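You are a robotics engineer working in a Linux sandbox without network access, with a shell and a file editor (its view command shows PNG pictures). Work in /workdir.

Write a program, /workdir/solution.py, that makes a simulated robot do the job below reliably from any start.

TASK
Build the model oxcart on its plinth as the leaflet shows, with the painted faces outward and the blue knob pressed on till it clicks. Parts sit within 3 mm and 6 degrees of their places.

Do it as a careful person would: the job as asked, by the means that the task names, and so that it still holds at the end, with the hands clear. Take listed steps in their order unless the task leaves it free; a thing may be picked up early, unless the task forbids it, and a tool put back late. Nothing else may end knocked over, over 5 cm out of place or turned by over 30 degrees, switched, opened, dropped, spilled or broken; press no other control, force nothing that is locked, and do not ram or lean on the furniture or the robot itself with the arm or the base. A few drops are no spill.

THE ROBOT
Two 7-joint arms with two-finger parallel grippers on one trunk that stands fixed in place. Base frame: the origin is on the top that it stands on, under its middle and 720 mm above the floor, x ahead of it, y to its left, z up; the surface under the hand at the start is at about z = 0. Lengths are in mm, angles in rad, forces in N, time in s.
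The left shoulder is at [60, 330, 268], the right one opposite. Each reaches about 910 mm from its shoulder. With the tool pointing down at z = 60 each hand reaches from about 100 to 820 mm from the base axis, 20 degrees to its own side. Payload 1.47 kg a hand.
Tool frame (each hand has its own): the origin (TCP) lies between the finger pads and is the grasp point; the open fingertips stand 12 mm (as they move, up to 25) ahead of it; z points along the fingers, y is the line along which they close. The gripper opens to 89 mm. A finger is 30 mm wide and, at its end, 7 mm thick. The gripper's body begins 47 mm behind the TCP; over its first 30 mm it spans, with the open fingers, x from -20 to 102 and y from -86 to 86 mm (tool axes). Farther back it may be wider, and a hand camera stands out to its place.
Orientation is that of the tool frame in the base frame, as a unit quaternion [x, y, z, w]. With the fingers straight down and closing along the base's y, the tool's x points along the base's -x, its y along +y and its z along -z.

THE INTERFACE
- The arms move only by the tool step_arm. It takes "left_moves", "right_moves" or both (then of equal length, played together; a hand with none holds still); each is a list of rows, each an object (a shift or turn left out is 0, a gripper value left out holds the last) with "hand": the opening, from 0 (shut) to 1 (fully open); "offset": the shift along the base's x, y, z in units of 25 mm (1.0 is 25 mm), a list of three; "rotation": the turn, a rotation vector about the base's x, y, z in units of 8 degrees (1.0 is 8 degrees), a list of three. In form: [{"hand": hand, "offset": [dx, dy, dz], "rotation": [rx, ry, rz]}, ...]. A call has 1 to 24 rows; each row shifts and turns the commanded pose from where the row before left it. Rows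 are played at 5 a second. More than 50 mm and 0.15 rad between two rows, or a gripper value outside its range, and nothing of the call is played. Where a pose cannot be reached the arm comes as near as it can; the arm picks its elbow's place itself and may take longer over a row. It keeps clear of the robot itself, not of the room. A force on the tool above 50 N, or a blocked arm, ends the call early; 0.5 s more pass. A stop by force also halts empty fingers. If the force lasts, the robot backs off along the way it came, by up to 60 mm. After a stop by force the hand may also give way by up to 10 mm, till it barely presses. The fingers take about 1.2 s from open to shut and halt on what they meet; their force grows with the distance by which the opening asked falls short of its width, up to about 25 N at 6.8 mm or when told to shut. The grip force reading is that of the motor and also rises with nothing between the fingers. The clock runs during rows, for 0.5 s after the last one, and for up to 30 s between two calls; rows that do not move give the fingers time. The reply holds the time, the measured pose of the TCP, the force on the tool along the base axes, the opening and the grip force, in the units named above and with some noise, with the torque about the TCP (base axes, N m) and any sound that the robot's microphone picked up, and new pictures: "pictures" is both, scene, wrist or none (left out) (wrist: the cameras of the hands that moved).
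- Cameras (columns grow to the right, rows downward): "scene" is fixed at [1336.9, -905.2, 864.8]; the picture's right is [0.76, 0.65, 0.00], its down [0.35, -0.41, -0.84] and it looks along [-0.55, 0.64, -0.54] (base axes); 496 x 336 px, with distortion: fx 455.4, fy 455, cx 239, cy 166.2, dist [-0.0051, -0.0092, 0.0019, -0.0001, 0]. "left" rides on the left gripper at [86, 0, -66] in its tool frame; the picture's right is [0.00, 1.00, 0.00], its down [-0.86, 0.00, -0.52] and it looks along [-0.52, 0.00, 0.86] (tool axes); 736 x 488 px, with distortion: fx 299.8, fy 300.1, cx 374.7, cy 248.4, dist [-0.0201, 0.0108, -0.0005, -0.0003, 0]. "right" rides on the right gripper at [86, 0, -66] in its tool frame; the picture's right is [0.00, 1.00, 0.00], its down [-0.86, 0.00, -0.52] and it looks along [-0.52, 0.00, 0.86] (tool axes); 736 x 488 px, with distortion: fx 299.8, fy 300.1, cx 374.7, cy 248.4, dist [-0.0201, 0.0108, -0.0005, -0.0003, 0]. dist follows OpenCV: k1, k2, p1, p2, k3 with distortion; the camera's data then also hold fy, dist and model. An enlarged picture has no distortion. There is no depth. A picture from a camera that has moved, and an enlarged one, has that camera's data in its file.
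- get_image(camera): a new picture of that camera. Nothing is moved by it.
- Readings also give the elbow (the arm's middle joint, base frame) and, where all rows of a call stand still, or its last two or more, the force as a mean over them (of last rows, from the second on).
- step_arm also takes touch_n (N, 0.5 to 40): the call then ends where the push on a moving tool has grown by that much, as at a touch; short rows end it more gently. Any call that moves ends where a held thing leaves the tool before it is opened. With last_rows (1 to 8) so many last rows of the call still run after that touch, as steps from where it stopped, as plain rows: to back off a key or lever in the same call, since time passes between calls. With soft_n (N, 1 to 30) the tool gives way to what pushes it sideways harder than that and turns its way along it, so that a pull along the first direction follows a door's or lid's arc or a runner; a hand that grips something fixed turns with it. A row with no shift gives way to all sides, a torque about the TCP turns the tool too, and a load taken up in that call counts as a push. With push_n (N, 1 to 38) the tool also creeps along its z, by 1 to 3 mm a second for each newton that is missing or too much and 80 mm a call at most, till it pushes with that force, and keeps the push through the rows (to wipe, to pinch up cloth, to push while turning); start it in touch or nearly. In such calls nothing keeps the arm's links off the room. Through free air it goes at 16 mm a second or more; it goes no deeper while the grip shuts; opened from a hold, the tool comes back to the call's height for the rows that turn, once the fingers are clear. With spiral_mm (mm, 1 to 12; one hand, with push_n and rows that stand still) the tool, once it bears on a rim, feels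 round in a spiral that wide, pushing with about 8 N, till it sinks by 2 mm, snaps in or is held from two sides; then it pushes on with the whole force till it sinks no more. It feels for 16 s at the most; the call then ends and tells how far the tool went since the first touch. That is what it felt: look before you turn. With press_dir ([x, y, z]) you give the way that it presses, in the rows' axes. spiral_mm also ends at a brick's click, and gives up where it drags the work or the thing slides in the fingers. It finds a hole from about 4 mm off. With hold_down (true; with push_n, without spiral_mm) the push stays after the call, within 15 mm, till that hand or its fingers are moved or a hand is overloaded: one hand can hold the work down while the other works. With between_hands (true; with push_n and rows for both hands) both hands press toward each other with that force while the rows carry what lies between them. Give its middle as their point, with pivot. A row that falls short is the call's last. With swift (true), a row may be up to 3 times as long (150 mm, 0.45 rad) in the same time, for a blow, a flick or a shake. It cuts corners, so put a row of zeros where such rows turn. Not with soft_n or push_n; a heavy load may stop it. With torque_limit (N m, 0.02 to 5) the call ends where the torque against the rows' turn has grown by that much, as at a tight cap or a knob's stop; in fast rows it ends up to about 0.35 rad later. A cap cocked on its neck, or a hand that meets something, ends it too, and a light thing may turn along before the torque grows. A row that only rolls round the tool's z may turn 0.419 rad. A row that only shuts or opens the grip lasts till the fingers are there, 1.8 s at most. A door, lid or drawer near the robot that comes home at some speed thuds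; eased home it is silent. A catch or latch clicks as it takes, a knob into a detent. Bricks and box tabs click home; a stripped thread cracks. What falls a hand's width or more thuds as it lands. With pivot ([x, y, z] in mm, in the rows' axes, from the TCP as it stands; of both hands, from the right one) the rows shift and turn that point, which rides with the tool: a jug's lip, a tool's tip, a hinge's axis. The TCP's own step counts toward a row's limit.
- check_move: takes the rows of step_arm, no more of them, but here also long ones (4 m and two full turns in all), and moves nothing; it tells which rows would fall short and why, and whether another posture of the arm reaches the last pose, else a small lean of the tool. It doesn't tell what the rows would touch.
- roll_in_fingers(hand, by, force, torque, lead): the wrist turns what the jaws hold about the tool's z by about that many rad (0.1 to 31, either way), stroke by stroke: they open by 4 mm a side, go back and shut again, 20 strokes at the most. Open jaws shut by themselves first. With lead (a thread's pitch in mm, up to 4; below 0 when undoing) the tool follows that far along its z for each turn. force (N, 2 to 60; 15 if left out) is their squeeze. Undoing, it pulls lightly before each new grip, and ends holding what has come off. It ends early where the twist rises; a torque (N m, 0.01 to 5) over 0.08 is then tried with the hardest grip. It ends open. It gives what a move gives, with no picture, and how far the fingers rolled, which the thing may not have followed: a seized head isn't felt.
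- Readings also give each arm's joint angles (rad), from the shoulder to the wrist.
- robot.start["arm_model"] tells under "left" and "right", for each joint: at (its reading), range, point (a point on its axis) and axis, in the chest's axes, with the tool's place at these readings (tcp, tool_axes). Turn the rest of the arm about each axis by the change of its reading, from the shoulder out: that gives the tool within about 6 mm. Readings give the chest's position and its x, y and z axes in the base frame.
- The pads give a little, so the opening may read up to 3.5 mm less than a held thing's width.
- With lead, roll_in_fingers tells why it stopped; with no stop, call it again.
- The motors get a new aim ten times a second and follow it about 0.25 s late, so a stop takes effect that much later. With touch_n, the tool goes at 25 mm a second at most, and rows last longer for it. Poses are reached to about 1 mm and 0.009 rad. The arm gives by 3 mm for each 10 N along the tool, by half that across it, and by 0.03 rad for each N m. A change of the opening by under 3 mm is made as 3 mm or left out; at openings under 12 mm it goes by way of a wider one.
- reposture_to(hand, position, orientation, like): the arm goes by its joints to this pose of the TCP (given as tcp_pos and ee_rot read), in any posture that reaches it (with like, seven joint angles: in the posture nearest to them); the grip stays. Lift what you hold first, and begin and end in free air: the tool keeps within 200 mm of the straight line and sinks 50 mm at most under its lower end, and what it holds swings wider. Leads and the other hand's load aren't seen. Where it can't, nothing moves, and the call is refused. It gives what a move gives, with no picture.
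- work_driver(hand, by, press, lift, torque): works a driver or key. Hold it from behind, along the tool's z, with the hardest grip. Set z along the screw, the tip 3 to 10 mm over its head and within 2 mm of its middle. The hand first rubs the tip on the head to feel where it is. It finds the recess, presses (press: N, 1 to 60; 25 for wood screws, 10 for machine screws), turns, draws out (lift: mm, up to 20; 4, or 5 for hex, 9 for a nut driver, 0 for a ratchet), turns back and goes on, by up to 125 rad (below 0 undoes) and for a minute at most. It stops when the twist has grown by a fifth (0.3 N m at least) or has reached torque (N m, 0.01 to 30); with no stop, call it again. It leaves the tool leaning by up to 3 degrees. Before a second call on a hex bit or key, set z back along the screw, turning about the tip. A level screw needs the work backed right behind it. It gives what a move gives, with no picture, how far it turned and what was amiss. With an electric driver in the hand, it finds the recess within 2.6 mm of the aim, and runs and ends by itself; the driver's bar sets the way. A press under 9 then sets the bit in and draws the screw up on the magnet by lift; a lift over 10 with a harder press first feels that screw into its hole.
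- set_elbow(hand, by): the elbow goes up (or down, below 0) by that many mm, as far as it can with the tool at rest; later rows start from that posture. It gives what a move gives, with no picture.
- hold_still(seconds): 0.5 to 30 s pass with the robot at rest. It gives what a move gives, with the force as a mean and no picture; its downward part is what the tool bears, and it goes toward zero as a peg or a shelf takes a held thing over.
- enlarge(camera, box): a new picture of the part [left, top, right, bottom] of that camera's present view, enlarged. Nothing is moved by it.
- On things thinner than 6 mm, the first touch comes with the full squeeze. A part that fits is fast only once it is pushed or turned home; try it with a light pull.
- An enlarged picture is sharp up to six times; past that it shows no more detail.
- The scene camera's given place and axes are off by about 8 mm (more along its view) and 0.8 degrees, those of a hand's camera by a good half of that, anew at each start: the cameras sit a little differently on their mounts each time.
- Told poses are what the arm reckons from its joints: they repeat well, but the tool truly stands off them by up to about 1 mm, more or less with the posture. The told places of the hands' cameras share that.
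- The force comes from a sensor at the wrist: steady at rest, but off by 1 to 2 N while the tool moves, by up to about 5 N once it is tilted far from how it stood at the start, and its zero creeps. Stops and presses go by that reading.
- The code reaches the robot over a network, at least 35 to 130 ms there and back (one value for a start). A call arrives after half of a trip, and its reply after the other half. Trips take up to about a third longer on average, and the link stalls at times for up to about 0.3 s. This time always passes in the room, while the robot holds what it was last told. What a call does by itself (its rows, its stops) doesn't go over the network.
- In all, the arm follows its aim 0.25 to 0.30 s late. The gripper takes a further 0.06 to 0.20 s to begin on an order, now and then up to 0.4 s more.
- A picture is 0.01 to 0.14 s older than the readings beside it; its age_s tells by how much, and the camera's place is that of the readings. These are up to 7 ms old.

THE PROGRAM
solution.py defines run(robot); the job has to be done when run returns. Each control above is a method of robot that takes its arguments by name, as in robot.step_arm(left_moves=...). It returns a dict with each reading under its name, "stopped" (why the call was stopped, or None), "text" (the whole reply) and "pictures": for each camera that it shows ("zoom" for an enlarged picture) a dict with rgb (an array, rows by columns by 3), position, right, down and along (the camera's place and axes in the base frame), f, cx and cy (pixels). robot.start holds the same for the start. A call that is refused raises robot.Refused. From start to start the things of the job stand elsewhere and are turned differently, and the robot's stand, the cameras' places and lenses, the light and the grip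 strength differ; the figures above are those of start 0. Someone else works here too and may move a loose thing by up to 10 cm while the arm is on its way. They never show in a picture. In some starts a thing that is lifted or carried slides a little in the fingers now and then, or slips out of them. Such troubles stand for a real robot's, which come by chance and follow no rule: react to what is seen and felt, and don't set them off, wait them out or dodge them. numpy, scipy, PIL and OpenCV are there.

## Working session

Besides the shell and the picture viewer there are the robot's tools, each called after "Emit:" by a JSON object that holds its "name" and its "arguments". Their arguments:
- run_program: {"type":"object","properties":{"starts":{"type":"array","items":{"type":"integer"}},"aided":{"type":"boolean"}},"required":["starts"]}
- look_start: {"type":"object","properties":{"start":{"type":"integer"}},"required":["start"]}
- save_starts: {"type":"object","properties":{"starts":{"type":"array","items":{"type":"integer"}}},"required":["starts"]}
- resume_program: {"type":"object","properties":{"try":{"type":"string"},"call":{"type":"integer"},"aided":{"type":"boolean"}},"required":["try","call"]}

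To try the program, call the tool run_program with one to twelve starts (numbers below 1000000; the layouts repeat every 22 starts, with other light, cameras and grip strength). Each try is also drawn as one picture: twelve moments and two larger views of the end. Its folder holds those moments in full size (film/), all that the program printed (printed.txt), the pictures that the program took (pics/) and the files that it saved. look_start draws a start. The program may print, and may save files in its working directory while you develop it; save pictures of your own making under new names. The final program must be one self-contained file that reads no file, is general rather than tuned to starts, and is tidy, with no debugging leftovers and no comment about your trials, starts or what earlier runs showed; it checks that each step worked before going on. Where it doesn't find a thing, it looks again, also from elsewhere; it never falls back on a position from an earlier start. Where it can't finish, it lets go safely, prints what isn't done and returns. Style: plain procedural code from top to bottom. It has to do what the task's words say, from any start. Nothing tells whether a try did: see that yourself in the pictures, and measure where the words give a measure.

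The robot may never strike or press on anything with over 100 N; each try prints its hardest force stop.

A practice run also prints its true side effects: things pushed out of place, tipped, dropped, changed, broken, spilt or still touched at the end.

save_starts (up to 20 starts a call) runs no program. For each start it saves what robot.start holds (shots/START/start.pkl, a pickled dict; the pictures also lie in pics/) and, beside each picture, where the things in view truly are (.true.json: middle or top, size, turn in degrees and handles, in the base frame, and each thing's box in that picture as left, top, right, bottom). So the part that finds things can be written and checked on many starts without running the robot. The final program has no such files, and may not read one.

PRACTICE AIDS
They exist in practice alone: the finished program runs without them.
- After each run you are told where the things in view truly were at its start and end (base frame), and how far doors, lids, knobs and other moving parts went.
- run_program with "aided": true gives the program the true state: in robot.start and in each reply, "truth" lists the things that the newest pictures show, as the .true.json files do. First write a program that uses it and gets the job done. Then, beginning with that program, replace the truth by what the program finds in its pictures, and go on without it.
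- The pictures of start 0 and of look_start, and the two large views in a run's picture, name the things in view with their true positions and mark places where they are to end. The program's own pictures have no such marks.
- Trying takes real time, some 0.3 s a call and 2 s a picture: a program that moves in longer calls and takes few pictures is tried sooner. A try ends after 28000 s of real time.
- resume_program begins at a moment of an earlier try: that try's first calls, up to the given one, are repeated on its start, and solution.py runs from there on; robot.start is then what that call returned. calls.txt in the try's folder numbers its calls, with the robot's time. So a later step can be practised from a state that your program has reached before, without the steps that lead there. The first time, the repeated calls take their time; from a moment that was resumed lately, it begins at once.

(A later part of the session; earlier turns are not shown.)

```bash
cd /workdir/src; cat h_plan.py
```

```text
# ---------------------------------------------------------------- choosing grips

# How far a hand stands back from a part to look at it, and how wide it opens for that.
BACK_OFF, PEEPING = 55.0, 60
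# For each part its holds: the point between the pads, the line of closing, the width there, and how poor a hold it is.
HOLDS = dict(
    chassis=[((42, 0, 3), Y, 16, 0), ((60, 0, 3), Y, 16, 1), ((85, 0, 3), Y, 16, 3)] + [((0, s * 42, 0), X, 22, 4) for s in SIGNS],
    wheel=[((0, 0, 31), Y, 11.4, 0), ((0, 0, 45), Y, 11.4, 2), ((0, 10, 0), X, 28, 3), ((0, -10, 0), X, 28, 3)],
    pin=[((0, 0, 31), Y, 12.8, 0), ((0, 0, 2), Y, 4.7, 2)],
    side=[((x, 0, z), Y, 7.6, abs(x) / 50 + (z > 40)) for x in (0, 25, -25) for z in (30, 44)] + [((x, 0, 25.6), Z, 51.3, 3) for x in (0, 30, -30)],
    gate=[((0, 0, 36), Y, 6.4, 0), ((0, 0, 49), Y, 6.4, 1), ((0, 0, 28.4), X, 77.4, 4)] + [((x, 0, 28.4), Z, 56.8, 3) for x in (0, 20, -20)],
    sack=[((0, 0, 70), Y, 29, 0), ((0, 0, 38), Y, 48, 2), ((0, 0, 22), Y, 48, 2.5)],
    bar=[((0, y, z), axis, width, abs(y) / 60) for y in (0, 25, -25) for z, axis, width in ((8.2, X, 16), (5.75, Z, 11.5))],
    yoke=[((0, 0, 16), X, 15.4, 0), ((0, 0, 10.8), Z, 21.6, 4)]
    + [hold for s in SIGNS for hold in (((0, s * 32, 16), X, 15.4, 1.5), ((0, s * 54, 12.5), Z, 25, 2))],
    knob=[((0, 0, 10), Y, 18.2, 0)])


@functools.lru_cache(None)
def symmetries(kind):
    """The turns that leave a part as it is."""
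    if kind in SPIN_AXIS:
        return [turn(SPIN_AXIS[kind], angle) for angle in range(0, 360, 15)]
    return [np.eye(4)] if kind in ("chassis", "side") else [np.eye(4), HALF_TURN]


@functools.lru_cache(None)
def grips_of(kind):
    """The ways to take a part: each the tool's pose in the part's frame, the width, and a cost."""
    grips = []
    on_pad = [*itertools.product((13, 9, 5), (0, 7, -7)), (3.5, 0), (3.5, 11), (3.5, -11)]
    for (point, axis, width, cost), sign, pitch, (depth, aside) in itertools.product(HOLDS[kind], SIGNS, range(0, 360, 15), on_pad):
        ahead = -Z if axis[2] == 0 else Y
        frame = shift(*point)
        frame[:3, :3] = np.c_[np.cross(sign * axis, ahead), sign * axis, ahead]
        if pitch == 0 if kind == "wheel" and axis is Y else sign > 0 or kind not in SPIN_AXIS:
            grips.append(dict(tool=frame @ turn(Y, pitch) @ shift(-aside, 0, depth - tip_ahead(width)), width=width,
                              cost=cost + ((13 - depth) / 8) ** 2 + abs(aside) / 14))
    return grips


def lean_cost(pose):
    return (np.arccos(np.clip(-pose[2, 2], -1, 1)) / 0.6) ** 2


def stand_at(hand, kind, grip, pose, lead, around):
    """What it costs to stand in a grip on a part at this pose, and to come or go along the lead: (cost, opening)."""
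    at = pose @ grip["tool"]
    shut, back = hand_shape(round(grip["width"])), at @ shift(0, 0, -BACK_OFF)
    cloud = np.r_[around["cloud"], carry(pose, shape_of(kind)["cloud"])]
    tight = gap_to(around["cloud"], shut, at, 4)
    if tight < 0:
        return np.inf, None
    postures = [angles_for(hand, where) for where in (at, back, shift(*lead) @ at)]
    cost = max(strain(hand, angles) for angles in postures)
    if cost == np.inf or arm_gap(hand, postures[0], around) < 15:
        return np.inf, None
    cost += 3 * (hidden(carry(pose, shape_of(kind)["skin"][:12, :3]), carry(back, CAMERA_AT), around["shapes"]).mean() > 0.7)
    cost += 2 * sum(max(apart(at, earlier)) < 16 for earlier in STATE["tried"] if np.abs(earlier - at).max() < 16)
    tight = min([tight, gap_to(cloud, hand_shape(PEEPING), back, 4)] + [gap_to(around["cloud"], shut, shift(*share * lead) @ at, 4) for share in (0.2, 0.5, 1)])
    options = []
    for spare in (18, 12, 7):
        opening = min(grip["width"] + spare, WIDEST)
        gap = min(gap_to(cloud, hand_shape(round(opening)), between(at, back, share), min(tight, 4)) for share in (0, 0.25, 0.55, 1))
        options.append((cost + (18 - spare) / 20 + (4 - gap) ** 2 / 3 if gap >= 0 else np.inf, opening))
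    return min(options)


def best_stand(hand, kind, grip, poses, lead, around, limit):
    """Of a part's equal poses, the one where a grip stands best, if it costs less than the limit."""
    best = dict(cost=limit, pose=None)
    for pose in sorted(poses, key=lambda pose: lean_cost(pose @ grip["tool"])):
        cost = lean_cost(pose @ grip["tool"]) + max(pose[1, 3] * (-1 if hand == "left" else 1) + 50, 0) / 400
        if cost < best["cost"] - 0.1:
            further, opening = stand_at(hand, kind, grip, pose, lead, around)
            best = dict(cost=cost + further, pose=pose, opening=opening) if cost + further < best["cost"] else best
    return best


def fits(kind, grip):
    """Whether the hand keeps clear of the very part that it takes in this grip."""
    if "fits" not in grip:
        grip["fits"] = depth_inside(hand_shape(round(grip["width"] + 3)), carry(inverse(grip["tool"]), shape_of(kind)["cloud"])).min() > 0.2
    return grip["fits"]


def equal_poses(kind, pose):
    return [pose @ symmetry for symmetry in symmetries(kind)]


def least_lean(poses, grip):
    """The cost of the least lean that a hand has in this grip, on a part at one of these poses."""
    return (np.arccos(np.clip(-(np.array(poses)[:, 2, :3] @ grip["tool"][:3, 2]).min(), -1, 1)) / 0.6) ** 2


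def grip_in(hand):
    """The grip in which a hand now holds its part."""
    thing = held_by(hand)[0]
    return dict(tool=inverse(pose_of(thing)) @ tool(hand), width=thing["width"])


def way_off(thing):
    """The shift that frees a part from where it lies: off the axle for a wheel that sits on it, else straight up."""
    if thing["kind"] == "wheel" and "chassis" in STATE["built"]:
        chassis = pose_of(STATE["built"]["chassis"])
        x, y, z = (inverse(chassis) @ pose_of(thing))[:3, 3]
        if np.hypot(x, z) < 10 and abs(y) < 114:
            return chassis[:3, 1] * (np.copysign(118, y) - y)
    return max(40, ENTRY[thing["kind"]][2] + 5) * Z


def sweep_of(stand, grip):
    """The (shape, pose) pairs through which an open hand moves to a stand."""
    return [(hand_shape(round(max(stand["opening"], PEEPING * (back > 50)))), stand["pose"] @ grip["tool"] @ shift(0, 0, -back)) for back in (0, 25, BACK_OFF)]


def plan_fetch(things, goals=None, lead=None, handover=False, ignored=(), limit=16):
    """The best thing, hand and grip for picking one of the things up, or None.

    With goal poses, the grip has to suit one of these as well, or else to let the other hand take over in one that does.
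    """
    options, best, direct, sequels = [], None, goals and not handover, {}
    for thing in things:
        starts = np.array(equal_poses(thing["kind"], pose_of(thing)))
        for grip in grips_of(thing["kind"]):
            leans = least_lean(starts, grip), least_lean(goals, grip) if direct else 0
            if max(leans) < 4.5:
                options.append((grip["cost"] + sum(leans), leans, thing, starts, grip))
    around = {(hand, id(thing)): surroundings(hand, [thing, *ignored], False) for hand in HANDS for thing in things}
    takers = {hand: suited_grips(other(hand), things[0]["kind"], goals, lead, [*things, *ignored]) for hand in HANDS if handover}
    for bound, leans, thing, starts, grip in sorted(options, key=lambda option: option[0]):
        if bound > limit - 0.3:
            break
        for hand in HANDS if fits(thing["kind"], grip) else ():
            near, key = around[hand, id(thing)], (hand, id(grip))
            if direct and key not in sequels:
                sequels[key] = best_stand(hand, thing["kind"], grip, goals, lead, near, limit - grip["cost"] - leans[0])
            later = sequels[key] if direct else dict(cost=0, pose=np.eye(4))
            if later["pose"] is None:
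                continue
            stand = best_stand(hand, thing["kind"], grip, starts, way_off(thing), near, limit - grip["cost"] - later["cost"])
            if stand["pose"] is not None and (not handover or plan_handover(thing, hand, grip, takers[hand])):
                limit = grip["cost"] + stand["cost"] + later["cost"]
                best = dict(thing=thing, hand=hand, opening=stand["opening"], width=grip["width"], cost=limit,
                            tool=inverse(pose_of(thing)) @ stand["pose"] @ grip["tool"],
                            sweep=sweep_of(stand, grip) + (sweep_of(later, grip) if direct else []))
    return best


def both_can_stand(poses, but=()):
    """Whether the arms reach these poses of both tools at ease, clear of each other and of the things."""
    postures = {hand: angles_for(hand, poses[hand]) for hand in HANDS}
    if sum(strain(hand, postures[hand]) for hand in HANDS) > 1:
        return False
    return all(arm_gap(hand, postures[hand], dict(surroundings(hand, but, False), spine=arm_spine(other(hand), postures[other(hand)]))) > 15
               for hand in HANDS)


def meeting_place(thing, tools):
    """A pose of a part in the air at which both hands can stand in these grips on it, or None."""
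    turns, shape = np.tile(np.eye(4), (1500, 1, 1)), shape_of(thing["kind"])
    turns[:, :3, :3] = Rotation.random(len(turns), random_state=0).as_matrix()
    ease = sum((turns @ tools[hand])[:, :3, 2] @ (0.2, -0.7 * side, -0.7) + 0.1 * (turns @ tools[hand])[:, 2, 0] for hand, side in zip(HANDS, SIGNS))
    cloud, middle = surroundings("left", [thing], False)["cloud"], pose_of(STATE["built"]["plinth"])[1, 3]
    for index, (aside, height) in itertools.product(np.argsort(-ease)[:25], ((-220, 170), (220, 190), (-170, 240), (170, 240), (0, 300))):
        pose = shift(490, middle + aside, height) @ turns[index] @ shift(*-shape["centre"])
        loads = [(shape, pose)] + [(hand_shape(60), pose @ tools[hand] @ shift(0, 0, -back)) for hand in HANDS for back in (0, 130)]
        if (all(gap_to(cloud, load, at, 35) == 35 for load, at in loads)
                and all(both_can_stand({hand: pose @ tools[hand] @ shift(0, 0, -back) for hand in HANDS}, [thing]) for back in (0, 130))):
            return pose
    return None


def suited_grips(hand, kind, goals, lead, but):
    """The best grips in which a hand can set a part in at one of the goal poses, best first."""
    around, suited = surroundings(hand, but, False), []
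    for grip in sorted(grips_of(kind), key=lambda grip: grip["cost"] + least_lean(goals, grip))[:150]:
        stand = best_stand(hand, kind, grip, goals, lead, around, 8) if fits(kind, grip) else dict(pose=None)
        if stand["pose"] is not None:
            suited.append((grip["cost"] + stand["cost"], grip))
    return [grip for _, grip in sorted(suited, key=lambda pair: pair[0])[:40]]


def plan_handover(thing, giver, held, grips):
    """How and where the other hand can take over a part in one of these grips from a hand that has it in the held grip; or None."""
    kind, taker, aloft = thing["kind"], other(giver), shift(0, 0, 1000)
    in_way = np.concatenate([carry(aloft @ held["tool"] @ shift(0, 0, -back), hand_shape(round(min(held["width"] + spare, WIDEST)))["cloud"])
                             for spare, back in ((0, 0), (12, 0), (12, 25), (12, BACK_OFF))])
    for grip, symmetry in itertools.product(grips, symmetries(kind)[::3 if kind in SPIN_AXIS else 1]):
        opening, at = min(grip["width"] + 14, WIDEST), symmetry @ grip["tool"]
        if np.linalg.norm(carry(at, 14 * Z) - carry(held["tool"], 14 * Z)) > 22 and all(
                gap_to(in_way, hand_shape(round(width)), aloft @ at @ shift(0, 0, -back), 4) == 4
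                for width, back in ((grip["width"], 0), (opening, 0), (opening, 25), (PEEPING, BACK_OFF), (PEEPING, 130))):
            meeting = meeting_place(thing, {giver: held["tool"], taker: at})
            if meeting is not None:
                return dict(thing=thing, hand=taker, opening=opening, width=grip["width"], tool=at, meeting=meeting, cost=grip["cost"])
    return None


def plan_rest(hand):
    """Where a hand can set down what it holds: on level ground, clear of the other things and well away from the cart.

    A part that cannot be laid down in this grip is stood on the ground as it hangs.
    """
    thing, grip, around = held_by(hand)[0], grip_in(hand), surroundings(hand, (), False)
    kind, (low, high) = thing["kind"], table_area()
    heights = height_map(hand)
    ground = np.zeros_like(heights)
    ground[tuple(slice(*ends) for ends in cells_of(np.array([low + (120, 15), high - 20])))] = 1
    rooms = {level: cv2.distanceTransform((ground * (np.abs(heights - level) < 2.5)).astype(np.uint8), cv2.DIST_L2, 3) * CELL for level in (0, 8)}
    busy = surroundings(hand, [each for each in STATE["things"] if each["kind"] not in ("plinth", "floor", "leaflet")], False)["cloud"][::4, :2]
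    spots = np.mgrid[low[0] + 130:high[0]:20, low[1]:high[1]:20].reshape(2, -1).T
    costs = np.linalg.norm(spots - tool(hand)[:2, 3], axis=1) / 4 + 3 * np.maximum(90 + shape_of(kind)["radius"] - cdist(spots, busy).min(1), 0)
    for rests in (rests_of(kind), [on_ground(kind, pose_of(thing))]):
        options, lowest = [], [min(equal_poses(kind, rest), key=lambda pose: lean_cost(pose @ grip["tool"])) for rest in rests]
        for rest, yaw, level in itertools.product(lowest, range(0, 360, 45), rooms):
            pose = turn(Z, yaw) @ rest
            room = rooms[level][cells_of(spots[:, None] + carry(pose, shape_of(kind)["skin"][:150, :3])[:, :2])].min(1)
            options += [(cost + 60 * lean_cost(pose @ grip["tool"]) - 5 * min(free, 45), shift(*spot, level) @ pose)
                        for spot, cost, free in zip(spots, costs, room) if free > 6 and lean_cost(pose @ grip["tool"]) < 4.5]
        options.sort(key=lambda option: option[0])
        for first in range(0, min(len(options), 400), 20):
            stand = best_stand(hand, kind, grip, [pose for _, pose in options[first:first + 20]], 40 * Z, around, 8)
            if stand["pose"] is not None:
                return stand
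    return None
```

```bash
cd /workdir/src; cat i_job.py z_run.py
```

```text
# ---------------------------------------------------------------- taking and placing parts

# The leaflet's steps: the part's name, which ends with its kind, what it sits on, and its pose there.
STEPS = [("chassis", "plinth", shift(-50, 0, 72)),
         ("left wheel", "chassis", shift(0, 66, 0)), ("right wheel", "chassis", HALF_TURN @ shift(0, 66, 0)),
         ("left pin", "chassis", shift(0, 87, -11.5)), ("right pin", "chassis", shift(0, -87, -11.5)),
         ("floor", "chassis", shift(0, 0, 11)),
         ("left side", "floor", shift(0, 44.5, 10)), ("right side", "floor", HALF_TURN @ shift(0, 44.5, 10)),
         ("front gate", "floor", shift(62, 0, 10) @ turn(Z, 90)), ("rear gate", "floor", shift(-62, 0, 10) @ turn(Z, 90)),
         ("front sack", "floor", shift(28, 0, 10)), ("rear sack", "floor", shift(-28, 0, 10)),
         ("front bar", "floor", shift(62, 0, 67.3)), ("rear bar", "floor", shift(-62, 0, 67.3)),
         ("yoke", "chassis", shift(176.1, 0, 3)), ("knob", "chassis", shift(176.1, 0, 25.3))]
# From a part's place to where it just comes free, in its own axes.
ENTRY = dict(chassis=12 * Z, wheel=44.6 * Y, pin=19.5 * Z, floor=9.6 * Z, side=9.5 * Z, gate=57 * Z, sack=57 * Z, bar=12.2 * Z,
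             yoke=25.5 * Z, knob=10.8 * Z)
# How loosely a part sits in its place, and in the fingers.
PLAY = dict(chassis=slack(0.3, (0.5, 0.3, 0.4)), wheel=slack((0.3, 1.5, 0.3), 1), pin=slack((0.3, 0.3, 0.5), 1), floor=slack(0.3, (0.3, 1, 0.3)),
            side=slack(0.3, (1, 0.2, 0.2)), gate=slack(0.6, 0.7), sack=slack((2, 2, 0.3), 0.5), bar=slack(0.5, 0.4),
            yoke=slack(0.4, (2, 1, 3)), knob=slack((0.3, 0.3, 3), 1))
# The kind of part that keeps a part from coming out again.
LOCKED_BY = dict(plinth="plinth", chassis="wheel", wheel="pin", floor="side", side="gate", gate="bar", yoke="knob")
IN_HAND = slack((2, 0.3, 2), (0.6, 4, 0.6))
HOVER = 18.0


def family_of(thing):
    """A thing with all that it sits on and all that sits on these."""
    return [member for member in STATE["things"] if root_of(member) is root_of(thing)]


def loose_parts(*kinds):
    return [thing for thing in STATE["things"] if thing["kind"] in kinds and not among(thing, STATE["built"].values())]


def lose(thing, why):
    """Notes that a thing has to be looked for again."""
    seat(thing, None, pose_of(thing), FREE)["lost"] = True
    raise Trouble(f"the {thing['kind']} {why}")


def refit(views, things, reaches=(5, 3, 2, 1.5, 1)):
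    adjust(views, things, things + errors_in(views), reaches)


def make_sure_of(thing, views, spread, frame, others=()):
    """Fits a thing at one of the other poses or within the spread, in the given frame, if the views bear that out better. Returns its likeness."""
    edges = agreement(thing, views)[0]
    if edges < 0.88:
        pose, guesses = pose_of(thing), [(1.04 * likeness(thing, views), thing["step"])]
        starts = [(guess, (2.5, 2, 1.5, 1)) for guess in others]
        if edges < 0.7:
            scenes = [known_scene(view, thing) for view in views]
            starts += [(best_pose_near(shape_of(thing["kind"]), pose, frame, share * spread, scenes)[1], (5, 4, 3, 2, 1.5, 1)) for share in (0.5, 1, 1)]
        for guess, reaches in starts:
            adjust(views, [set_pose(thing, guess)], [thing], reaches)
            guesses.append((likeness(thing, views), thing["step"]))
        thing["step"] = max(guesses, key=lambda guess: guess[0])[1]
    return likeness(thing, views)


def see_in_hand(hand, views):
    """Whether the views bear out how a part lies in the fingers. It may have slid down between them, or tilted."""
    thing, across = held_by(hand)[0], tool(hand)[:3, 1]
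    downward = across * across[2] - Z
    for play, spread in ((thing["slack"], slack((6, 0.3, 6), (0.5, 12, 0.5))), (slack(3, 8), slack(4, 10))):
        thing["slack"] = play
        make_sure_of(thing, views, spread, tool(hand), [shift(*slide * downward) @ pose_of(thing) for slide in range(-6, 22, 3)])
        edges, _, count = agreement(thing, views)
        if edges > 0.6 or count < 15:
            return True
    return False


def check_hold(hand):
    for thing in held_by(hand):
        if STATE["stances"][hand]["width"] < max(thing["width"] - 9, 1.5):
            lose(thing, "slipped out of the fingers")


def take(plan):
    """Takes a part, from where it lies or out of the other hand, and draws it clear."""
    hand, thing = plan["hand"], plan["thing"]
    giver = other(hand) if held_by(other(hand)) else None
    park(hand if giver else other(hand))
    set_width(hand, max(plan["opening"], PEEPING))
    STATE["tried"].append(pose_of(thing) @ plan["tool"])
    if giver:
        travel(giver, plan["meeting"] @ grip_in(giver)["tool"])
        travel(hand, pose_of(thing) @ plan["tool"] @ shift(0, 0, -130))
    travel(hand, pose_of(thing) @ plan["tool"] @ shift(0, 0, -BACK_OFF))
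    views, expected = [look(hand)] + [look(giver) for _ in held_by(other(hand))], pose_of(thing)
    check_hold(other(hand))
    refit(views, family_of(thing))
    if giver:
        see_in_hand(giver, views)
    elif make_sure_of(thing, views, slack(3, 4), shift(*centre_of(thing))) < 0.6 * CONVINCING and agreement(thing, views)[2] > 15:
        lose(thing, "is not where it was")
    goal = pose_of(thing) @ plan["tool"]
    if apart(goal, expected @ plan["tool"])[0] > 2 and gap_to(surroundings(hand, [thing])["cloud"], hand_shape(round(plan["opening"])), goal, 0) < -1:
        raise Trouble(f"the {thing['kind']} lies otherwise than it seemed")
    set_width(hand, plan["opening"])
    go(hand, goal @ shift(0, 0, -30), 12)
    if not move({hand: goal}, 3, touch_n=6) and apart(tool(hand), goal)[0] > 1.5:
        go(hand, goal, 3)
    if apart(tool(hand), goal)[0] > 3 or not max(plan["width"] - 7, 1.5) < set_width(hand, 0) < plan["width"] + 4:
        set_width(hand, plan["opening"])
        go(hand, goal @ shift(0, 0, -BACK_OFF), 12)
        if giver:
            raise Trouble(f"the {thing['kind']} could not be handed over")
        lose(thing, "did not come between the fingers")
    slid, former = untwist(inverse(tool(hand)) @ goal) * (1, 0, 1, 0, 1, 0), thing.get("width")
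    seat(thing, hand, twist(slid) @ inverse(plan["tool"]), IN_HAND).update(width=plan["width"], doubted=False)
    if giver:
        set_width(giver, former + 12)
        go(giver, aim_of(giver) @ shift(0, 0, -130), 12)
    else:
        go(hand, shift(*way_off(thing)) @ aim_of(hand), 6)
    check_hold(hand)


def let_go(hand, opening, parent, place):
    """Opens the fingers and draws them back from a part, which then sits on the parent at about this place."""
    thing = held_by(hand)[0]
    last = pose_of(thing)
    set_width(hand, opening)
    set_pose(seat(thing, parent, place, slack(3, 4)), last)
    go(hand, aim_of(hand) @ shift(0, 0, -BACK_OFF), 10)


def withdraw(hand):
    """Draws a hand that stands close to something away from it: with its part, or else back or up, whichever is freer."""
    around, start = surroundings(hand), tool(hand)
    if load_gap(hand, start, around, 12) < 12:
        ways = [shift(*way_off(thing)) @ start for thing in held_by(hand)] or [shift(0, 0, 60) @ start, start @ shift(0, 0, -60)]
        go(hand, max(ways, key=lambda way: sum(load_gap(hand, between(start, way, share), around, 25) for share in (0.2, 0.5, 1))), 12)


def put_down(hand):
    """Sets what a hand holds on a free spot."""
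    stand = plan_rest(hand)
    if stand is None:
        raise Trouble(f"there is no free spot for the {held_by(hand)[0]['kind']}")
    goal = stand["pose"] @ grip_in(hand)["tool"]
    park(other(hand))
    travel(hand, shift(0, 0, 30) @ goal)
    move({hand: shift(0, 0, -6) @ goal}, 2, touch_n=3)
    check_hold(hand)
    let_go(hand, stand["opening"], None, stand["pose"])


def clear_away(sweep, but=None, margin=3):
    """Sets aside the loose parts that lie within these (shape, pose) pairs. Returns whether there were any."""
    things = [thing for thing in loose_parts(*HOLDS) if thing["parent"] is None and thing is not but]
    things = [thing for thing in things if any(depth_inside(shape, carry(inverse(pose) @ pose_of(thing), shape_of(thing["kind"])["cloud"])).min() < margin
                                               for shape, pose in sweep)]
    for thing in things:
        plan = plan_fetch([thing])
        if plan is None:
            raise Trouble(f"a {thing['kind']} is in the way and there is no grip on it")
        take(plan)
        put_down(plan["hand"])
    return bool(things)


def fetch(kind, goals, lead):
    """Picks up a part of this kind: in a grip that suits its place, or else in one that allows a handover, or else anyhow."""
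    parts, others = loose_parts(kind), [thing for thing in loose_parts(*HOLDS) if thing["parent"] is None]
    clear_away([(shape_of(kind), shift(*share * lead) @ goals[0]) for share in (0, 0.3, 0.6, 1)], parts[0] if len(parts) == 1 else None)
    for _ in range(3):
        wishes = itertools.product(((goals, False, 11), (goals, True, 12), (goals, False, 20), (None, False, 20)), ((), others))
        plans = (plan_fetch(parts, places, lead + 15 * Z, handover, ignored, limit) for (places, handover, limit), ignored in wishes)
        plan = next(filter(None, plans), None)
        if plan is None:
            lose(parts[0], "cannot be gripped as it seems to lie")
        if not clear_away(plan["sweep"], plan["thing"]):
            break
    take(plan)


def cart_agreement(views):
    """The share of the cart's outline that the views bear out."""
    edges, _, counts = np.transpose([agreement(thing, views) for thing in STATE["built"].values()])
    return edges @ counts / (counts.sum() + 1)


def see_cart(views, more=()):
    """Fits the cart and some more things to the views. The plinth slides easily, so it is also sought a little farther off."""
    built, plinth = list(STATE["built"].values()), STATE["built"]["plinth"]
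    refit(views, built + list(more))
    if cart_agreement(views) < 0.7:
        for thing in built[1:]:
            thing["step"] = np.zeros(6)
        adjust(views, built, [plinth], (16, 12, 9, 6, 4))
        refit(views, built + list(more))
    if cart_agreement(views) < 0.45:
        lose(plinth, "is not where it was")


def watch_cart(hand, thing, spot):
    """Fits the cart and a part at it to new pictures. With a spot, the other hand's camera looks there too."""
    views = [look(hand)] + ([] if spot is None else [look(other(hand), spot)])
    check_hold(hand)
    see_cart(views, [thing])
    if thing["parent"] == hand and not see_in_hand(hand, views):
        withdraw(hand)
        put_down(hand)
        lose(thing, "lay askew in the fingers")
    return views


def line_up(hand, goal, way):
    """Brings the part in a hand more nearly onto its way than the arm does by itself. Returns the shift by which it is aimed off for that."""
    foot, offset = (inverse(tool(hand)) @ pose_of(held_by(hand)[0]))[:3, 3], np.zeros(3)
    for _ in range(5):
        go(hand, shift(*offset) @ goal, 8)
        call("hold_still", seconds=0.5)
        miss = np.cross(way, np.cross(carry(goal, foot) - carry(tool(hand), foot), way))
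        if np.linalg.norm(miss) < 0.6:
            break
        offset = offset + 0.6 * miss
    return shift(*offset)


def push_home(hand, kind, goal, way, spiral):
    """Pushes the part in a hand along the way till the tool is at the goal, feeling for the hole in so wide a spiral. Returns how far short it stays."""
    mouth = np.linalg.norm(ENTRY[kind]) - 2.5
    for _ in range(4):
        move({hand: shift(*way) @ goal}, 1.5, touch_n=4)
        call("hold_still", seconds=0.5)
        check_hold(hand)
        if (goal - tool(hand))[:3, 3] @ way > mouth and spiral:
            move({hand: aim_of(hand)}, push_n=8, spiral_mm=spiral, press_dir=list(way))
            spiral = 0
        short = (goal - tool(hand))[:3, 3] @ way
        if not (4 if kind == "knob" else 1.2) < short < mouth:
            break
    return short


def watch_joint(hand, stand, lead):
    """Brings the other hand's camera to see a held part and what it is to enter. Returns the spot it looks at, or None."""
    thing, cloud = held_by(hand)[0], surroundings(hand, (), False)["cloud"]
    shape = shape_of(thing["kind"])
    mating = cloud[depth_inside(shape, carry(inverse(stand["pose"]), cloud)) < 2]
    targets = np.r_[carry(pose_of(thing), shape["skin"][:40, :3]), mating[np.argsort(-mating @ lead)[:20]] + HOVER * Z]
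    seen = go_and_see(other(hand), targets, [carry(tool(hand), CAMERA_AT)], (250, 320, 390), sweep_of(stand, grip_in(hand)))
    return targets.mean(0) - HOVER * Z if seen else None


def insert(hand, stand, name, parent):
    """Carries the part in a hand to its place on the cart, pushes it home and lets go."""
    thing = held_by(hand)[0]
    kind, place = thing["kind"], inverse(pose_of(parent)) @ stand["pose"]
    lead, depth = stand["pose"][:3, :3] @ ENTRY[kind], np.linalg.norm(ENTRY[kind])

    def aim(short):
        return pose_of(parent) @ place @ shift(*short * unit(ENTRY[kind])) @ inverse(pose_of(thing)) @ tool(hand)

    park(other(hand))
    travel(hand, shift(0, 0, HOVER) @ aim(depth + 4))
    spot = watch_joint(hand, stand, lead)
    watch_cart(hand, thing, spot)
    if apart(aim(0), stand["pose"] @ grip_in(hand)["tool"])[0] > 6 or load_gap(hand, aim(depth + 4), surroundings(hand), 1) < -1:
        raise Trouble(f"the {kind} or the cart has shifted")
    STATE["tried"].append(aim(0))
    if kind == "knob":
        STATE["heard"] = ""
    for attempt in range(8):
        go(hand, aim(depth + 4), 8)
        watch_cart(hand, thing, spot)
        way = unit((aim(0) - aim(1))[:3, 3])
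        nudge = shift(*np.cross(way, STATE["dice"].normal(0, min(0.25 * attempt, 0.8), 3)))
        offset = line_up(hand, nudge @ aim(4 if kind == "sack" else depth + 3), way) @ nudge
        # A spiral presses hard enough to tip the body off the chassis, if it bears on the body's rear end.
        spiral = 0 if name.startswith("rear") or kind == "wheel" else 3 if kind in ("yoke", "knob") else min(attempt, 2)
        short = push_home(hand, kind, offset @ aim(0), way, spiral)
        if kind == "wheel" and short < 12:
            watch_cart(hand, thing, spot)
            short = push_home(hand, kind, offset @ aim(0), way, spiral)
        if short < (1.5 if kind == "wheel" else 4.5) and apart(tool(hand), aim(short))[0] < 4.5:
            let_go(hand, stand["opening"], parent, place)
            set_width(hand, PEEPING)
            return confirm(name, thing, watch_cart(hand, thing, spot))
        go(hand, shift(*(short - depth - 4) * way) @ aim_of(hand), 6)
    STATE["shaken"] = True
    put_down(hand)
    lose(thing, "does not go into its place")


def confirm(name, thing, views):
    """Counts a part as built if the views show it in its place, or not much better anywhere near it."""
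    STATE["built"].pop(name, None)
    best = make_sure_of(thing, views, slack(4, 6), shift(*centre_of(thing)))
    seen = pose_of(thing)
    adjust(views, [seat(thing, thing["parent"], thing["seat"], PLAY[thing["kind"]])], [thing], (2, 1.5, 1))
    if likeness(thing, views) < 0.72 * max(best, CONVINCING):
        set_pose(thing, seen)
        if best < CONVINCING:
            lose(thing, "is not to be seen in its place")
    weights = dict(knob=(1, 1, 0.4), wheel=(0.5, 1, 0.5)).get(thing["kind"], (1, 1, 1))
    distance, angle = apart(twist(thing["step"] * (*weights, 1, 1, 1)), np.eye(4))
    if distance > 2.2 or angle > 4.5:
        seat(thing, None, seen, slack(3, 4))
        raise Trouble(f"the {name} does not sit in its place")
    STATE["built"][name] = thing


def inspect():
    """Looks the cart over. A part that has left its place is struck off, to be set in again."""
    built = STATE["built"]
    views = views_of(carry(pose_of(built["plinth"]), np.array([-10, 0, 100])), 4, (280, 340))
    see_cart(views)
    for name, thing in list(built.items()):
        edges, _, count = agreement(thing, views)
        locked = any(part["kind"] == LOCKED_BY.get(thing["kind"]) for part in built.values())
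        if count > 30 and not locked and (edges < 0.5 or np.linalg.norm(thing["step"][:3]) > 2.2):
            thing["slack"] = slack(3, 4)
            confirm(name, thing, views)


def fit_part(name, parent, place):
    """Brings a part to its place, changing hands where the first grip does not suit. One that seems to be nearly there gets a second look first."""
    kind = name.split()[-1]
    goals, lead = equal_poses(kind, pose_of(parent) @ place), (pose_of(parent) @ place)[:3, :3] @ ENTRY[kind]
    for thing, goal in itertools.product(loose_parts(kind), goals):
        pose = pose_of(thing)
        if thing["parent"] is None and not thing.get("doubted") and apart(pose, goal)[0] < 6 and apart(pose, goal)[1] < 10:
            views = views_of(centre_of(thing), 3, (220, 280, 340), True)
            set_pose(seat(thing, parent, inverse(pose_of(parent)) @ goal, slack(3, 4)), pose)["doubted"] = True
            see_cart(views, [thing])
            return confirm(name, thing, views)
    if not any(held_by(hand) for hand in HANDS):
        fetch(kind, goals, lead)
    for fresh in (True, False):
        hand = next(hand for hand in HANDS if held_by(hand))
        thing, grip = held_by(hand)[0], grip_in(hand)
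        stand = best_stand(hand, kind, grip, goals, lead + 15 * Z, surroundings(hand, (), False), 20)
        plan = fresh and stand["cost"] > 11 and plan_handover(thing, hand, grip, suited_grips(other(hand), kind, goals, lead + 15 * Z, [thing]))
        if not plan:
            break
        take(plan)
    if stand["pose"] is None:
        put_down(hand)
        raise Trouble(f"no grip was found in which the {kind} can be set in")
    insert(hand, stand, name, parent)


# ---------------------------------------------------------------- the job

def begin(robot):
    chest = shift(*robot.start["chest position"])
    chest[:3, :3] = np.transpose(robot.start["chest axes"])
    STATE.update(robot=robot, arms=robot.start["arm_model"], chest=chest, things=[], built={}, tried=[], heard="", stances={}, gains={},
                 dice=np.random.default_rng(0), mounts={hand: dict(step=np.zeros(6), slack=MOUNT_SLACK) for hand in HANDS},
                 errors={hand: dict(step=np.zeros(6), slack=STANCE_SLACK) for hand in HANDS})
    note_readings(robot.start)
    STATE["tables"] = seat(dict(kind="tables"), None, shift(705, -35, 0), slack((20, 40, 0.01), (0.01, 0.01, 1)))
    STATE["things"].append(STATE["tables"])
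    STATE.update(shaken=False, lenses={}, aims={hand: STATE["stances"][hand]["told"] for hand in HANDS})


def recover():
    """Sets things right after a trouble, so that the work can go on."""
    call("hold_still", seconds=1.5)
    for hand in HANDS:
        check_hold(hand)
    for hand in HANDS:
        withdraw(hand)
    for hand in HANDS:
        if held_by(hand) and not any(name.endswith(held_by(hand)[0]["kind"]) for name, _, _ in steps_left()[:1]):
            put_down(hand)
    for thing in STATE["things"]:
        if thing.get("lost"):
            find_again(thing)
            STATE["shaken"] |= np.linalg.norm(centre_of(thing) - centre_of(STATE["built"]["plinth"])) < 200


def steps_left():
    return [step for step in STEPS if step[0] not in STATE["built"]]


def build(name, parent, place):
    (lay_floor if name == "floor" else fit_part)(name, STATE["built"][parent], place)


def build_cart():
    """Works through the leaflet. After a trouble it sets things right and goes on, as long as it makes headway."""
    troubles, fewest = [], len(STEPS)
    while len(troubles) < 12:
        try:
            if troubles:
                recover()
            if STATE["shaken"]:
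                STATE["shaken"] = False
                inspect()
            while steps_left():
                build(*steps_left()[0])
                if len(steps_left()) < fewest:
                    troubles, fewest = [], len(steps_left())
            if not clicked():
                press_knob()
            return inspect()
        except Trouble as trouble:
            troubles.append(trouble)
    raise troubles[-1]


def stand_clear():
    """Sets down what the hands still hold and takes them away from the work."""
    for action, hand in itertools.product((check_hold, withdraw, put_down, park, park), HANDS):
        try:
            if action is not put_down or held_by(hand):
                action(hand)
        except Trouble:
            continue


def run(robot):
    begin(robot)
    try:
        survey()
        build_cart()
        print("The oxcart is built and the knob has clicked.")
    except Trouble as trouble:
        print(f"Stopped: {trouble}. Not done:", ", ".join([name for name, _, _ in steps_left()] + ["the knob's click"] * (not clicked())) or "the last check")
    stand_clear()
```

```bash
cd /workdir/src; cat b_shapes.py j_floor.py k_knob.py
```

```text
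# ---------------------------------------------------------------- the kit

SIGNS = (1, -1)
QUARTERS = list(itertools.product(SIGNS, SIGNS))
YOKE_HALF = [[(8.9, 0), (23.8, 0), (27.9, 7.7), (8.9, 7.6)], [(16.7, 7.6), (27.9, 7.7), (40, 11.8), (40, 24.4), (16.7, 21.6)],
             [(40, 11.8), (52, 7.8), (57.8, 20.5), (40, 24.4)], [(52, 7.8), (56.2, 0), (65.6, 0), (67.7, 25.1), (57.8, 20.5)]]
SOLIDS = dict(
    plinth=[box(130, 100, (0, 14.5), "dark", 2.2), box((-60.7, -39.3), 25.6, (14.5, 61), "dark", 1.7),
            box((74.4, 89.8), 11.9, (14.5, 66.4), "dark", 1.7)] + [peg(-50, s * 16, 61, 73, 4, 1.6) for s in SIGNS],
    chassis=[box(11, 54, 11, "red"), box((11, 188), 8, (-4.5, 10.6), "red", 1.6), peg(176.1, 0, 10.6, 36.1, 4, 1.6)]
    + [solid for s in SIGNS for solid in (lathe(1, (0, 0, 0), [(s * 54, 8), (s * 97.1, 8), (s * 99.1, 6)], "wood"),
                                          peg(0, s * 30, 11, 20.6, 4, 1.55), disc(2, (0, s * 16, 11), 4.1),
                                          disc(2, (0, s * 87, 7.8), 2.5))],
    wheel=[lathe(1, (0, 0, 0), [(-5.7, 55), (5.7, 55)], "black", 48), disc(1, (0, -5.7, 0), 53.6, "red", 48),
           disc(1, (0, 5.7, 0), 53.6, "unseen", 48), lathe(1, (0, 0, 0), [(-11.5, 14), (-5.7, 14)], "red"),
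           lathe(1, (0, 0, 0), [(5.7, 14), (12.5, 14)], "yellow"), disc(1, (0, 12.5, 0), 8.3), disc(1, (0, -11.5, 0), 8.3)],
    pin=[lathe(2, (0, 0, 0), [(0, 2.33), (19.6, 2.33)], "brass", 16),
         lathe(2, (0, 0, 0), [(19.6, 5.45), (21.3, 6.4), (37.5, 6.4), (40.5, 4)], "brass")],
    floor=[box(75.1, 52.1, (0, 10), "mark"), dict(box(75.1, 52.1, (9.95, 10.05), "wood"), flat=True)]
    + [disc(2, (a * 62, b * 44.5, 10), 3.6) for a, b in QUARTERS] + [disc(2, (0, s * 30, 10), 4) for s in SIGNS],
    side=[box(52, 3.8, (0, 51.3), "red", 1.3)]
    + [solid for s in SIGNS for solid in (box((s * 52, s * 71.7), 5, (0, 57.2), "blue", 1.3),
                                          box((s * 52, s * 58.55), (-10.2, -5), (0, 57), "blue", 1.3),
                                          box((s * 65.5, s * 71.7), (-10.2, -5), (0, 57), "blue", 1.3),
                                          peg(s * 62, 0, 57.2, 69.4, 3.6, 1.4), peg(s * 62, 0, 0, -9.5, 3.5, 1.4))],
    gate=[box(38.7, 3.2, (0, 56.8), "red", 1.75)],
    sack=[lathe(2, (0, 0, 0), [(0, 18.9), (6.4, 24), (43.3, 24), (48.6, 21.1), (60.3, 9.4)], "wood", 24),
          lathe(2, (0, 0, 0), [(60.3, 10), (62.8, 10)], "green"), lathe(2, (0, 0, 0), [(62.8, 9), (74, 14.7)], "wood")],
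    bar=[box(8, 53.9, (0, 11.5), "yellow")] + [disc(2, (0, s * 44.5, 11.5), 3.85) for s in SIGNS],
    yoke=[box(7.7, 16.7, (7.6, 21.6), "green"), disc(2, (0, 0, 21.6), 4.3)]
    + [prism(7.7, [(s * y, z) for y, z in piece], "green") for s in SIGNS for piece in YOKE_HALF],
    knob=[lathe(2, (0, 0, 0), [(0, 9.1), (15.1, 9.1), (20.6, 4)], "blue")],
    body_tray=[box((-86.7, 223.1), (-54, 226), (0, 7.9), "tray", 0.8), box((-86.7, -79.8), (-54, 226), (7.9, 29.5), "tray", 0.8)]
    + [box((s * 45.7 - 4, s * 45.7 + 4), 45.2, (7.9, 16), "wood", 1) for s in SIGNS]
    + [lathe(2, (3.3 + a * 62, 130.75 + b * 25, 0), [(7.9, 9.4), (20, 9.4)], "wood") for a, b in QUARTERS]
    + [box((a * 50 - 6.7, a * 50 + 43.5), (203.8 + b * 3.5, 203.8 + b * 9.6), (7.9, 19.7), "wood", 1) for a, b in QUARTERS],
    wheel_tray=[box((-47.2, 262.9), 140, (0, 7.8), "tray", 1), box((-47.2, -40.2), 140, (7.8, 29.5), "tray", 1),
                box((140, 148.1), 20, (7.8, 21.6), "wood", 1)]
    + [box((76.7, 147.9), (a * 85 + b * 6.5, a * 85 + b * 12.2), (7.8, 23.5), "wood", 1) for a, b in QUARTERS]
    + [lathe(2, (228.1, s * 85, 0), [(7.8, 8.4), (31.8, 8.4)], "wood") for s in SIGNS],
    leaflet=[dict(corners=np.array([(x, s * half, z) for x, z in profile for s in SIGNS]), paint=paint, bevel=0.0) for half, profile, paint in (
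        (210.0, ((0, 4), (-2, 3), (-152.6, 256.7), (-150.6, 257.7)), "paper"), (200.0, ((-6, 0), (-155, 0), (-155, 250)), "unseen"))],
    tables=[dict(box((-800, 0), 550, 0.05, "table"), flat=True), box((-620, 30), (566, 700), (40, 81), "unseen"),
            box((-260, -170), (610, 700), (81, 150), "unseen"), box((-620, 0), (665, 700), (81, 380), "unseen")],
    fingers=[solid for s in SIGNS for solid in (
        box(14.9, (s * 44.5, s * 46.8), (-25.9, 11), "black"), box(15.2, (s * 46.8, s * 52.2), (-28.4, 12.6), "black"),
        box(7.5, (s * 52.2, s * 58.35), (-28.4, -0.3), "black"),
        prism(18, [(s * y, z) for y, z in ((46.5, -33), (50.5, -27), (59.5, -26), (78, -47), (70, -58), (44.5, -49))], "unseen"))])
HALF_TURN = turn(Z, 180)
HOLDERS = dict(
    wheel_tray=[("chassis", shift(0, 0, 26.8)), ("wheel", shift(112.3, 85, 63)), ("wheel", shift(112.3, -85, 63) @ HALF_TURN)],
    body_tray=[("floor", shift(0.35, 0.7, 16)), ("side", shift(3.3, 105.7, 20.2) @ HALF_TURN), ("side", shift(3.3, 155.8, 20.2)),
               ("gate", shift(-31.6, 203.8, 8)), ("gate", shift(68.4, 203.8, 8))])
SOLIDS.update({"full_" + tray: SOLIDS[tray] + [dict(solid, corners=carry(place, solid["corners"])) for kind, place in parts for solid in SOLIDS[kind]]
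               for tray, parts in HOLDERS.items()})


@functools.lru_cache(None)
def shape_of(kind):
    return make_shape(SOLIDS[kind], 10.0 if kind == "tables" else 5.0 if kind.endswith(("plinth", "leaflet", "tray")) else 2.5)


def tip_ahead(width):
    """How far the fingertips stand ahead of the TCP at this opening."""
    return np.sqrt(55 ** 2 - (width / 2 - 9) ** 2) - 30


@functools.lru_cache(None)
def hand_shape(width, with_camera=True):
    """The gripper in the tool frame, at an opening in whole mm."""
    half, tip = width / 2, tip_ahead(width)
    swing = np.arcsin((half - 9) / 55) + 0.5
    knuckle = (35 + 55 * np.sin(swing), -91 + 55 * np.cos(swing))
    solids = [box(23, 53, (-85, -46), "unseen"), box(38, 52, (-150, -85), "unseen"), box((-57, -22), 20, (-120, -77), "unseen"),
              lathe(2, (0, 0, 0), [(-250, 40), (-150, 40)], "unseen", 8)]
    for profile in ([(84, -68), (102, -55), (114, -80), (86, -100)], [(86, -95), (114, -85), (60, -150), (38, -150), (38, -120)]) * with_camera:
        solids.append(dict(corners=np.array([(x, s * 22.0, z) for x, z in profile for s in SIGNS]), paint="unseen", bevel=0.0))
    for s in SIGNS:
        link = [(half + 2, tip - 45), (half + 14, tip - 39), (half + 32, tip - 57), (half + 26, tip - 68), (14, -80)]
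        solids += [box(15.4, (s * half, s * (half + 7.8)), (tip - 45, tip), "unseen"),
                   box(9, (s * (half + 7), s * (half + 14)), (tip - 45, tip - 7), "unseen"),
                   prism(17, [(s * y, z) for y, z in link], "unseen"),
                   prism(9, [(s * y, z) for y, z in ((half + 26, tip - 56), knuckle, (40, -97), (30, -88))], "unseen")]
    return make_shape(solids, 7.0)


# ---------------------------------------------------------------- the floor, which is too wide for one hand

FINGERTIP = DOWN @ shift(0, 0, -tip_ahead(0))


def floor_hands(pose, spare):
    """Both hands with shut fingers at the two ends of the floor. The left one takes the far end, and leans where that needs its reach."""
    pose = max(equal_poses("floor", pose), key=lambda equal: equal[0, 0] + equal[1, 0])
    far_end = centre_of(STATE["built"]["plinth"])[:2] + (83 - 50 * pose_of(STATE["built"]["plinth"])[0, 0], 0)
    lean = np.clip((np.linalg.norm(far_end - arm_spine("left", np.zeros(7))[0, :2]) - 665) / 3, 0, 14)
    at_end = shift(83 + spare, 0, 5.3) @ turn(Y, 3)
    return dict(left=pose @ at_end @ turn(X, -lean) @ turn(Z, -90) @ FINGERTIP, right=pose @ HALF_TURN @ at_end @ turn(Z, -90) @ FINGERTIP)


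def make_room(pose, margin):
    """Sets aside what would be in the way of the floor at this pose, or of the hands at its ends."""
    hands = [(hand_shape(0), at) for spare in (0, 4) for at in floor_hands(pose, spare).values()]
    clear_away([(shape_of("floor"), pose)] + hands, margin=margin)


def see_floor(floor, views):
    """Fits the loose floor to these views."""
    seat(floor, None, pose_of(floor), slack((20, 20, 1), (1, 1, 20)))
    refit(views, [floor])
    if make_sure_of(floor, views, slack((10, 3, 0.5), (0.5, 0.5, 3)), pose_of(floor)) < CONVINCING:
        lose(floor, "is not where it was")


def drag_floor(floor):
    """Draws the floor away from its tray's rim with a fingertip, to make room for a hand behind it."""
    hand, tray = "left", pose_of(next(thing for thing in STATE["things"] if thing["kind"] == "body_tray"))
    for attempt in range(5):
        in_tray = (inverse(tray) @ pose_of(floor))[:3, 3]
        if in_tray[0] > 21.5 or np.linalg.norm(in_tray - (0, 0, 16)) > 40:
            return
        way = shift(*(25.5 - in_tray[0]) * tray[:3, 0])
        make_room(way @ pose_of(floor), 3)
        press = tray @ shift(31 + max(in_tray[0], 0) * 0.8, in_tray[1], 26) @ turn(Z, -90) @ FINGERTIP
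        park(other(hand))
        set_width(hand, 0)
        travel(hand, shift(0, 0, 45) @ press)
        see_floor(floor, [look(hand)])
        go(hand, shift(0, 0, 4) @ press, 12)
        move({hand: shift(0, 0, -4) @ press}, 1, touch_n=3)
        move({hand: shift(0, 0, -3 - attempt) @ aim_of(hand)})
        move({hand: way @ aim_of(hand)}, 3)
        go(hand, shift(0, 0, 48) @ aim_of(hand), 15)
        set_pose(floor, shift(*-2 * tray[:3, 0]) @ way @ pose_of(floor))
        see_floor(floor, [look(hand)])
    raise Trouble("the floor does not come away from the tray's rim")


def floor_forces(zero):
    """How hard the hands squeeze the floor, and how hard something under it pushes back."""
    call("hold_still", seconds=0.5)
    left, right = (STATE["stances"][hand]["force"] - zero[hand] for hand in HANDS)
    return (left - right) @ unit((tool("left") - tool("right"))[:3, 3]) / 2, (left + right)[2]


def squeeze_floor(floor):
    """Takes the floor between the backs of both hands' fingers. Returns the hands' force readings without it."""
    make_room(pose_of(floor), 1)
    park("left")
    for hand in ("right", "left"):
        set_width(hand, 0)
        travel(hand, shift(0, 0, 40) @ floor_hands(pose_of(floor), 2)[hand])
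    see_floor(floor, [look(hand) for hand in HANDS])
    pose, goals = pose_of(floor), floor_hands(pose_of(floor), 2)
    move({hand: shift(0, 0, 16) @ goals[hand] for hand in HANDS}, 10, touch_n=12)
    move(goals, 2, touch_n=5)
    if max((tool(hand) - goals[hand])[2, 3] for hand in HANDS) > 2.5:
        move({hand: shift(0, 0, 40) @ goals[hand] for hand in HANDS}, 10)
        lose(floor, "leaves the fingers no room")
    call("hold_still", seconds=0.5)
    zero, along = {hand: STATE["stances"][hand]["force"] for hand in HANDS}, unit((goals["left"] - goals["right"])[:3, 3])
    for _ in range(8):
        missing = 13 - floor_forces(zero)[0]
        if missing < 2:
            break
        move({hand: shift(*-side * min(missing / 3.5, 2.5) * along) @ aim_of(hand) for hand, side in zip(HANDS, SIGNS)}, 1)
    pose = shift(*((tool("left") + tool("right"))[:3, 3] / 2 - pose[:3, 3]) @ along * along) @ pose
    seat(floor, "left", inverse(tool("left")) @ pose, slack((2, 1, 2), (1, 2, 1)))
    return zero


def carry_floor(floor, goal, pace, zero):
    """Moves the floor to a pose between both hands. Returns how hard something pushes it up there."""
    start, aims = pose_of(floor), {hand: aim_of(hand) for hand in HANDS}
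    pieces = int(apart(start, goal)[1] / 10) + 1
    for piece in range(1, pieces + 1):
        if move({hand: between(start, goal, piece / pieces) @ inverse(start) @ aims[hand] for hand in HANDS}, pace):
            break
    squeeze, support = floor_forces(zero)
    if squeeze < 4:
        raise Trouble("the floor slipped from between the hands")
    return support


def lower_floor(floor, chassis, place, zero):
    """Lowers the floor onto the chassis' pegs. Returns whether they entered its holes."""
    for attempt in range(6):
        nudge = shift(*STATE["dice"].normal(0, 0.25 * attempt, 2))
        for height in (16, 13, 13):
            views = [look(hand) for hand in HANDS]
            refit(views, list(STATE["built"].values()) + [floor])
            make_sure_of(floor, views, slack((1, 5, 3), (6, 1, 2)), pose_of(floor))
            carry_floor(floor, pose_of(chassis) @ place @ shift(0, 0, height) @ nudge, 8, zero)
        if all(carry_floor(floor, pose_of(chassis) @ place @ shift(0, 0, height) @ nudge, 2, zero) < 6 for height in (7, 4)):
            carry_floor(floor, pose_of(chassis) @ place @ shift(0, 0, 0.5), 2, zero)
            return True
        carry_floor(floor, pose_of(chassis) @ place @ shift(0, 0, 16), 4, zero)
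    return False


def lay_floor(name, chassis, place):
    """Sets the floor on the chassis, or back where it lay if it will not go on."""
    floor, laid = loose_parts("floor")[0], False
    drag_floor(floor)
    zero = squeeze_floor(floor)
    start = pose_of(floor)
    place = min(equal_poses("floor", place), key=lambda equal: apart(start, pose_of(chassis) @ equal)[1])
    way = [start, shift(0, 0, 20) @ start, shift(0, 0, 150 - start[2, 3]) @ start, pose_of(chassis) @ place @ shift(0, 0, 67)]
    try:
        for pose, pace in zip(way[1:], (5, 15, 15)):
            carry_floor(floor, pose, pace, zero)
        laid = lower_floor(floor, chassis, place, zero)
        for pose in [] if laid else way[::-1]:
            carry_floor(floor, pose, 8, zero)
    finally:
        pose, along = pose_of(floor), unit((tool("left") - tool("right"))[:3, 3])
        seat(floor, None, pose, FREE)["lost"] = not laid
        move({hand: shift(*side * 6 * along) @ tool(hand) for hand, side in zip(HANDS, SIGNS)}, 2)
        move({hand: shift(0, 0, 70) @ aim_of(hand) for hand in HANDS}, 15)
    if not laid:
        raise Trouble("the floor does not go onto its pegs")
    set_pose(seat(floor, chassis, place, slack(3, 4)), pose)
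    set_width("left", PEEPING)
    confirm(name, floor, watch_cart("left", floor, None))


# ---------------------------------------------------------------- pressing the knob home

def plan_press(knob_top, bar_top):
    """Which hand presses the knob, and the poses of both: the other one leans on the tie bar next to it."""
    shut, options = hand_shape(0), []
    cloud = surroundings("left", (), False)["cloud"]
    for hand, lean, toward, heading, own in itertools.product(HANDS, (15, 25), range(0, 360, 45), range(0, 360, 90), range(0, 360, 90)):
        holding = bar_top @ turn(Z, toward) @ turn(Y, lean) @ turn(Z, heading) @ FINGERTIP
        options.append((lean + STATE["dice"].normal(0, 3), hand, {hand: knob_top @ turn(Z, own) @ FINGERTIP, other(hand): holding}))
    for _, hand, poses in sorted(options, key=lambda option: option[0]):
        beside = np.concatenate([carry(shift(0, 0, rise) @ poses[hand], shut["cloud"]) for rise in (-60, 0, 60)])
        if (gap_to(beside, shut, poses[other(hand)], 20) == 20 and gap_to(cloud, shut, shift(0, 0, 9) @ poses[other(hand)], 2) == 2
                and all(both_can_stand({each: shift(0, 0, rise) @ poses[each] for each in HANDS}) for rise in (0, 45))):
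            return hand, poses
    raise Trouble("the hands cannot both get at the cart")


def clicked():
    return "snap" in STATE["heard"] or "click" in STATE["heard"]


def press_knob():
    """Presses on the knob, harder and harder till it clicks, while the other hand keeps the cart from tipping."""
    chassis, knob = pose_of(STATE["built"]["chassis"]), STATE["built"]["knob"]
    rise = (inverse(chassis) @ pose_of(knob))[2, 3]
    hand, poses = plan_press(chassis @ shift(176.1, 0, rise + 20.6), chassis @ shift(62, 0, 89.8))
    order = sorted(HANDS, key=lambda each: poses[each][0, 3])
    for each in HANDS:
        park(each)
    for each in order:
        set_width(each, 0)
        travel(each, shift(0, 0, 45) @ poses[each])
    for each, press in ((other(hand), 4), (hand, 0)):
        go(each, shift(0, 0, 12) @ poses[each], 12)
        move({each: shift(0, 0, -10) @ poses[each]}, 1.5, touch_n=3)
        move({each: shift(0, 0, -press) @ aim_of(each)}, 1)
    for _ in range(22):
        move({hand: shift(0, 0, -1.8) @ aim_of(hand)})
        call("hold_still", seconds=0.5)
        if clicked() or STATE["stances"][hand]["force"][2] > 38 or tool(hand)[2, 3] < poses[hand][2, 3] - 14:
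            break
    for each in (hand, other(hand)):
        move({each: shift(0, 0, 45) @ poses[each]}, 8)
    for each in order[::-1]:
        park(each)
    if not clicked():
        raise Trouble("the knob does not click")
```

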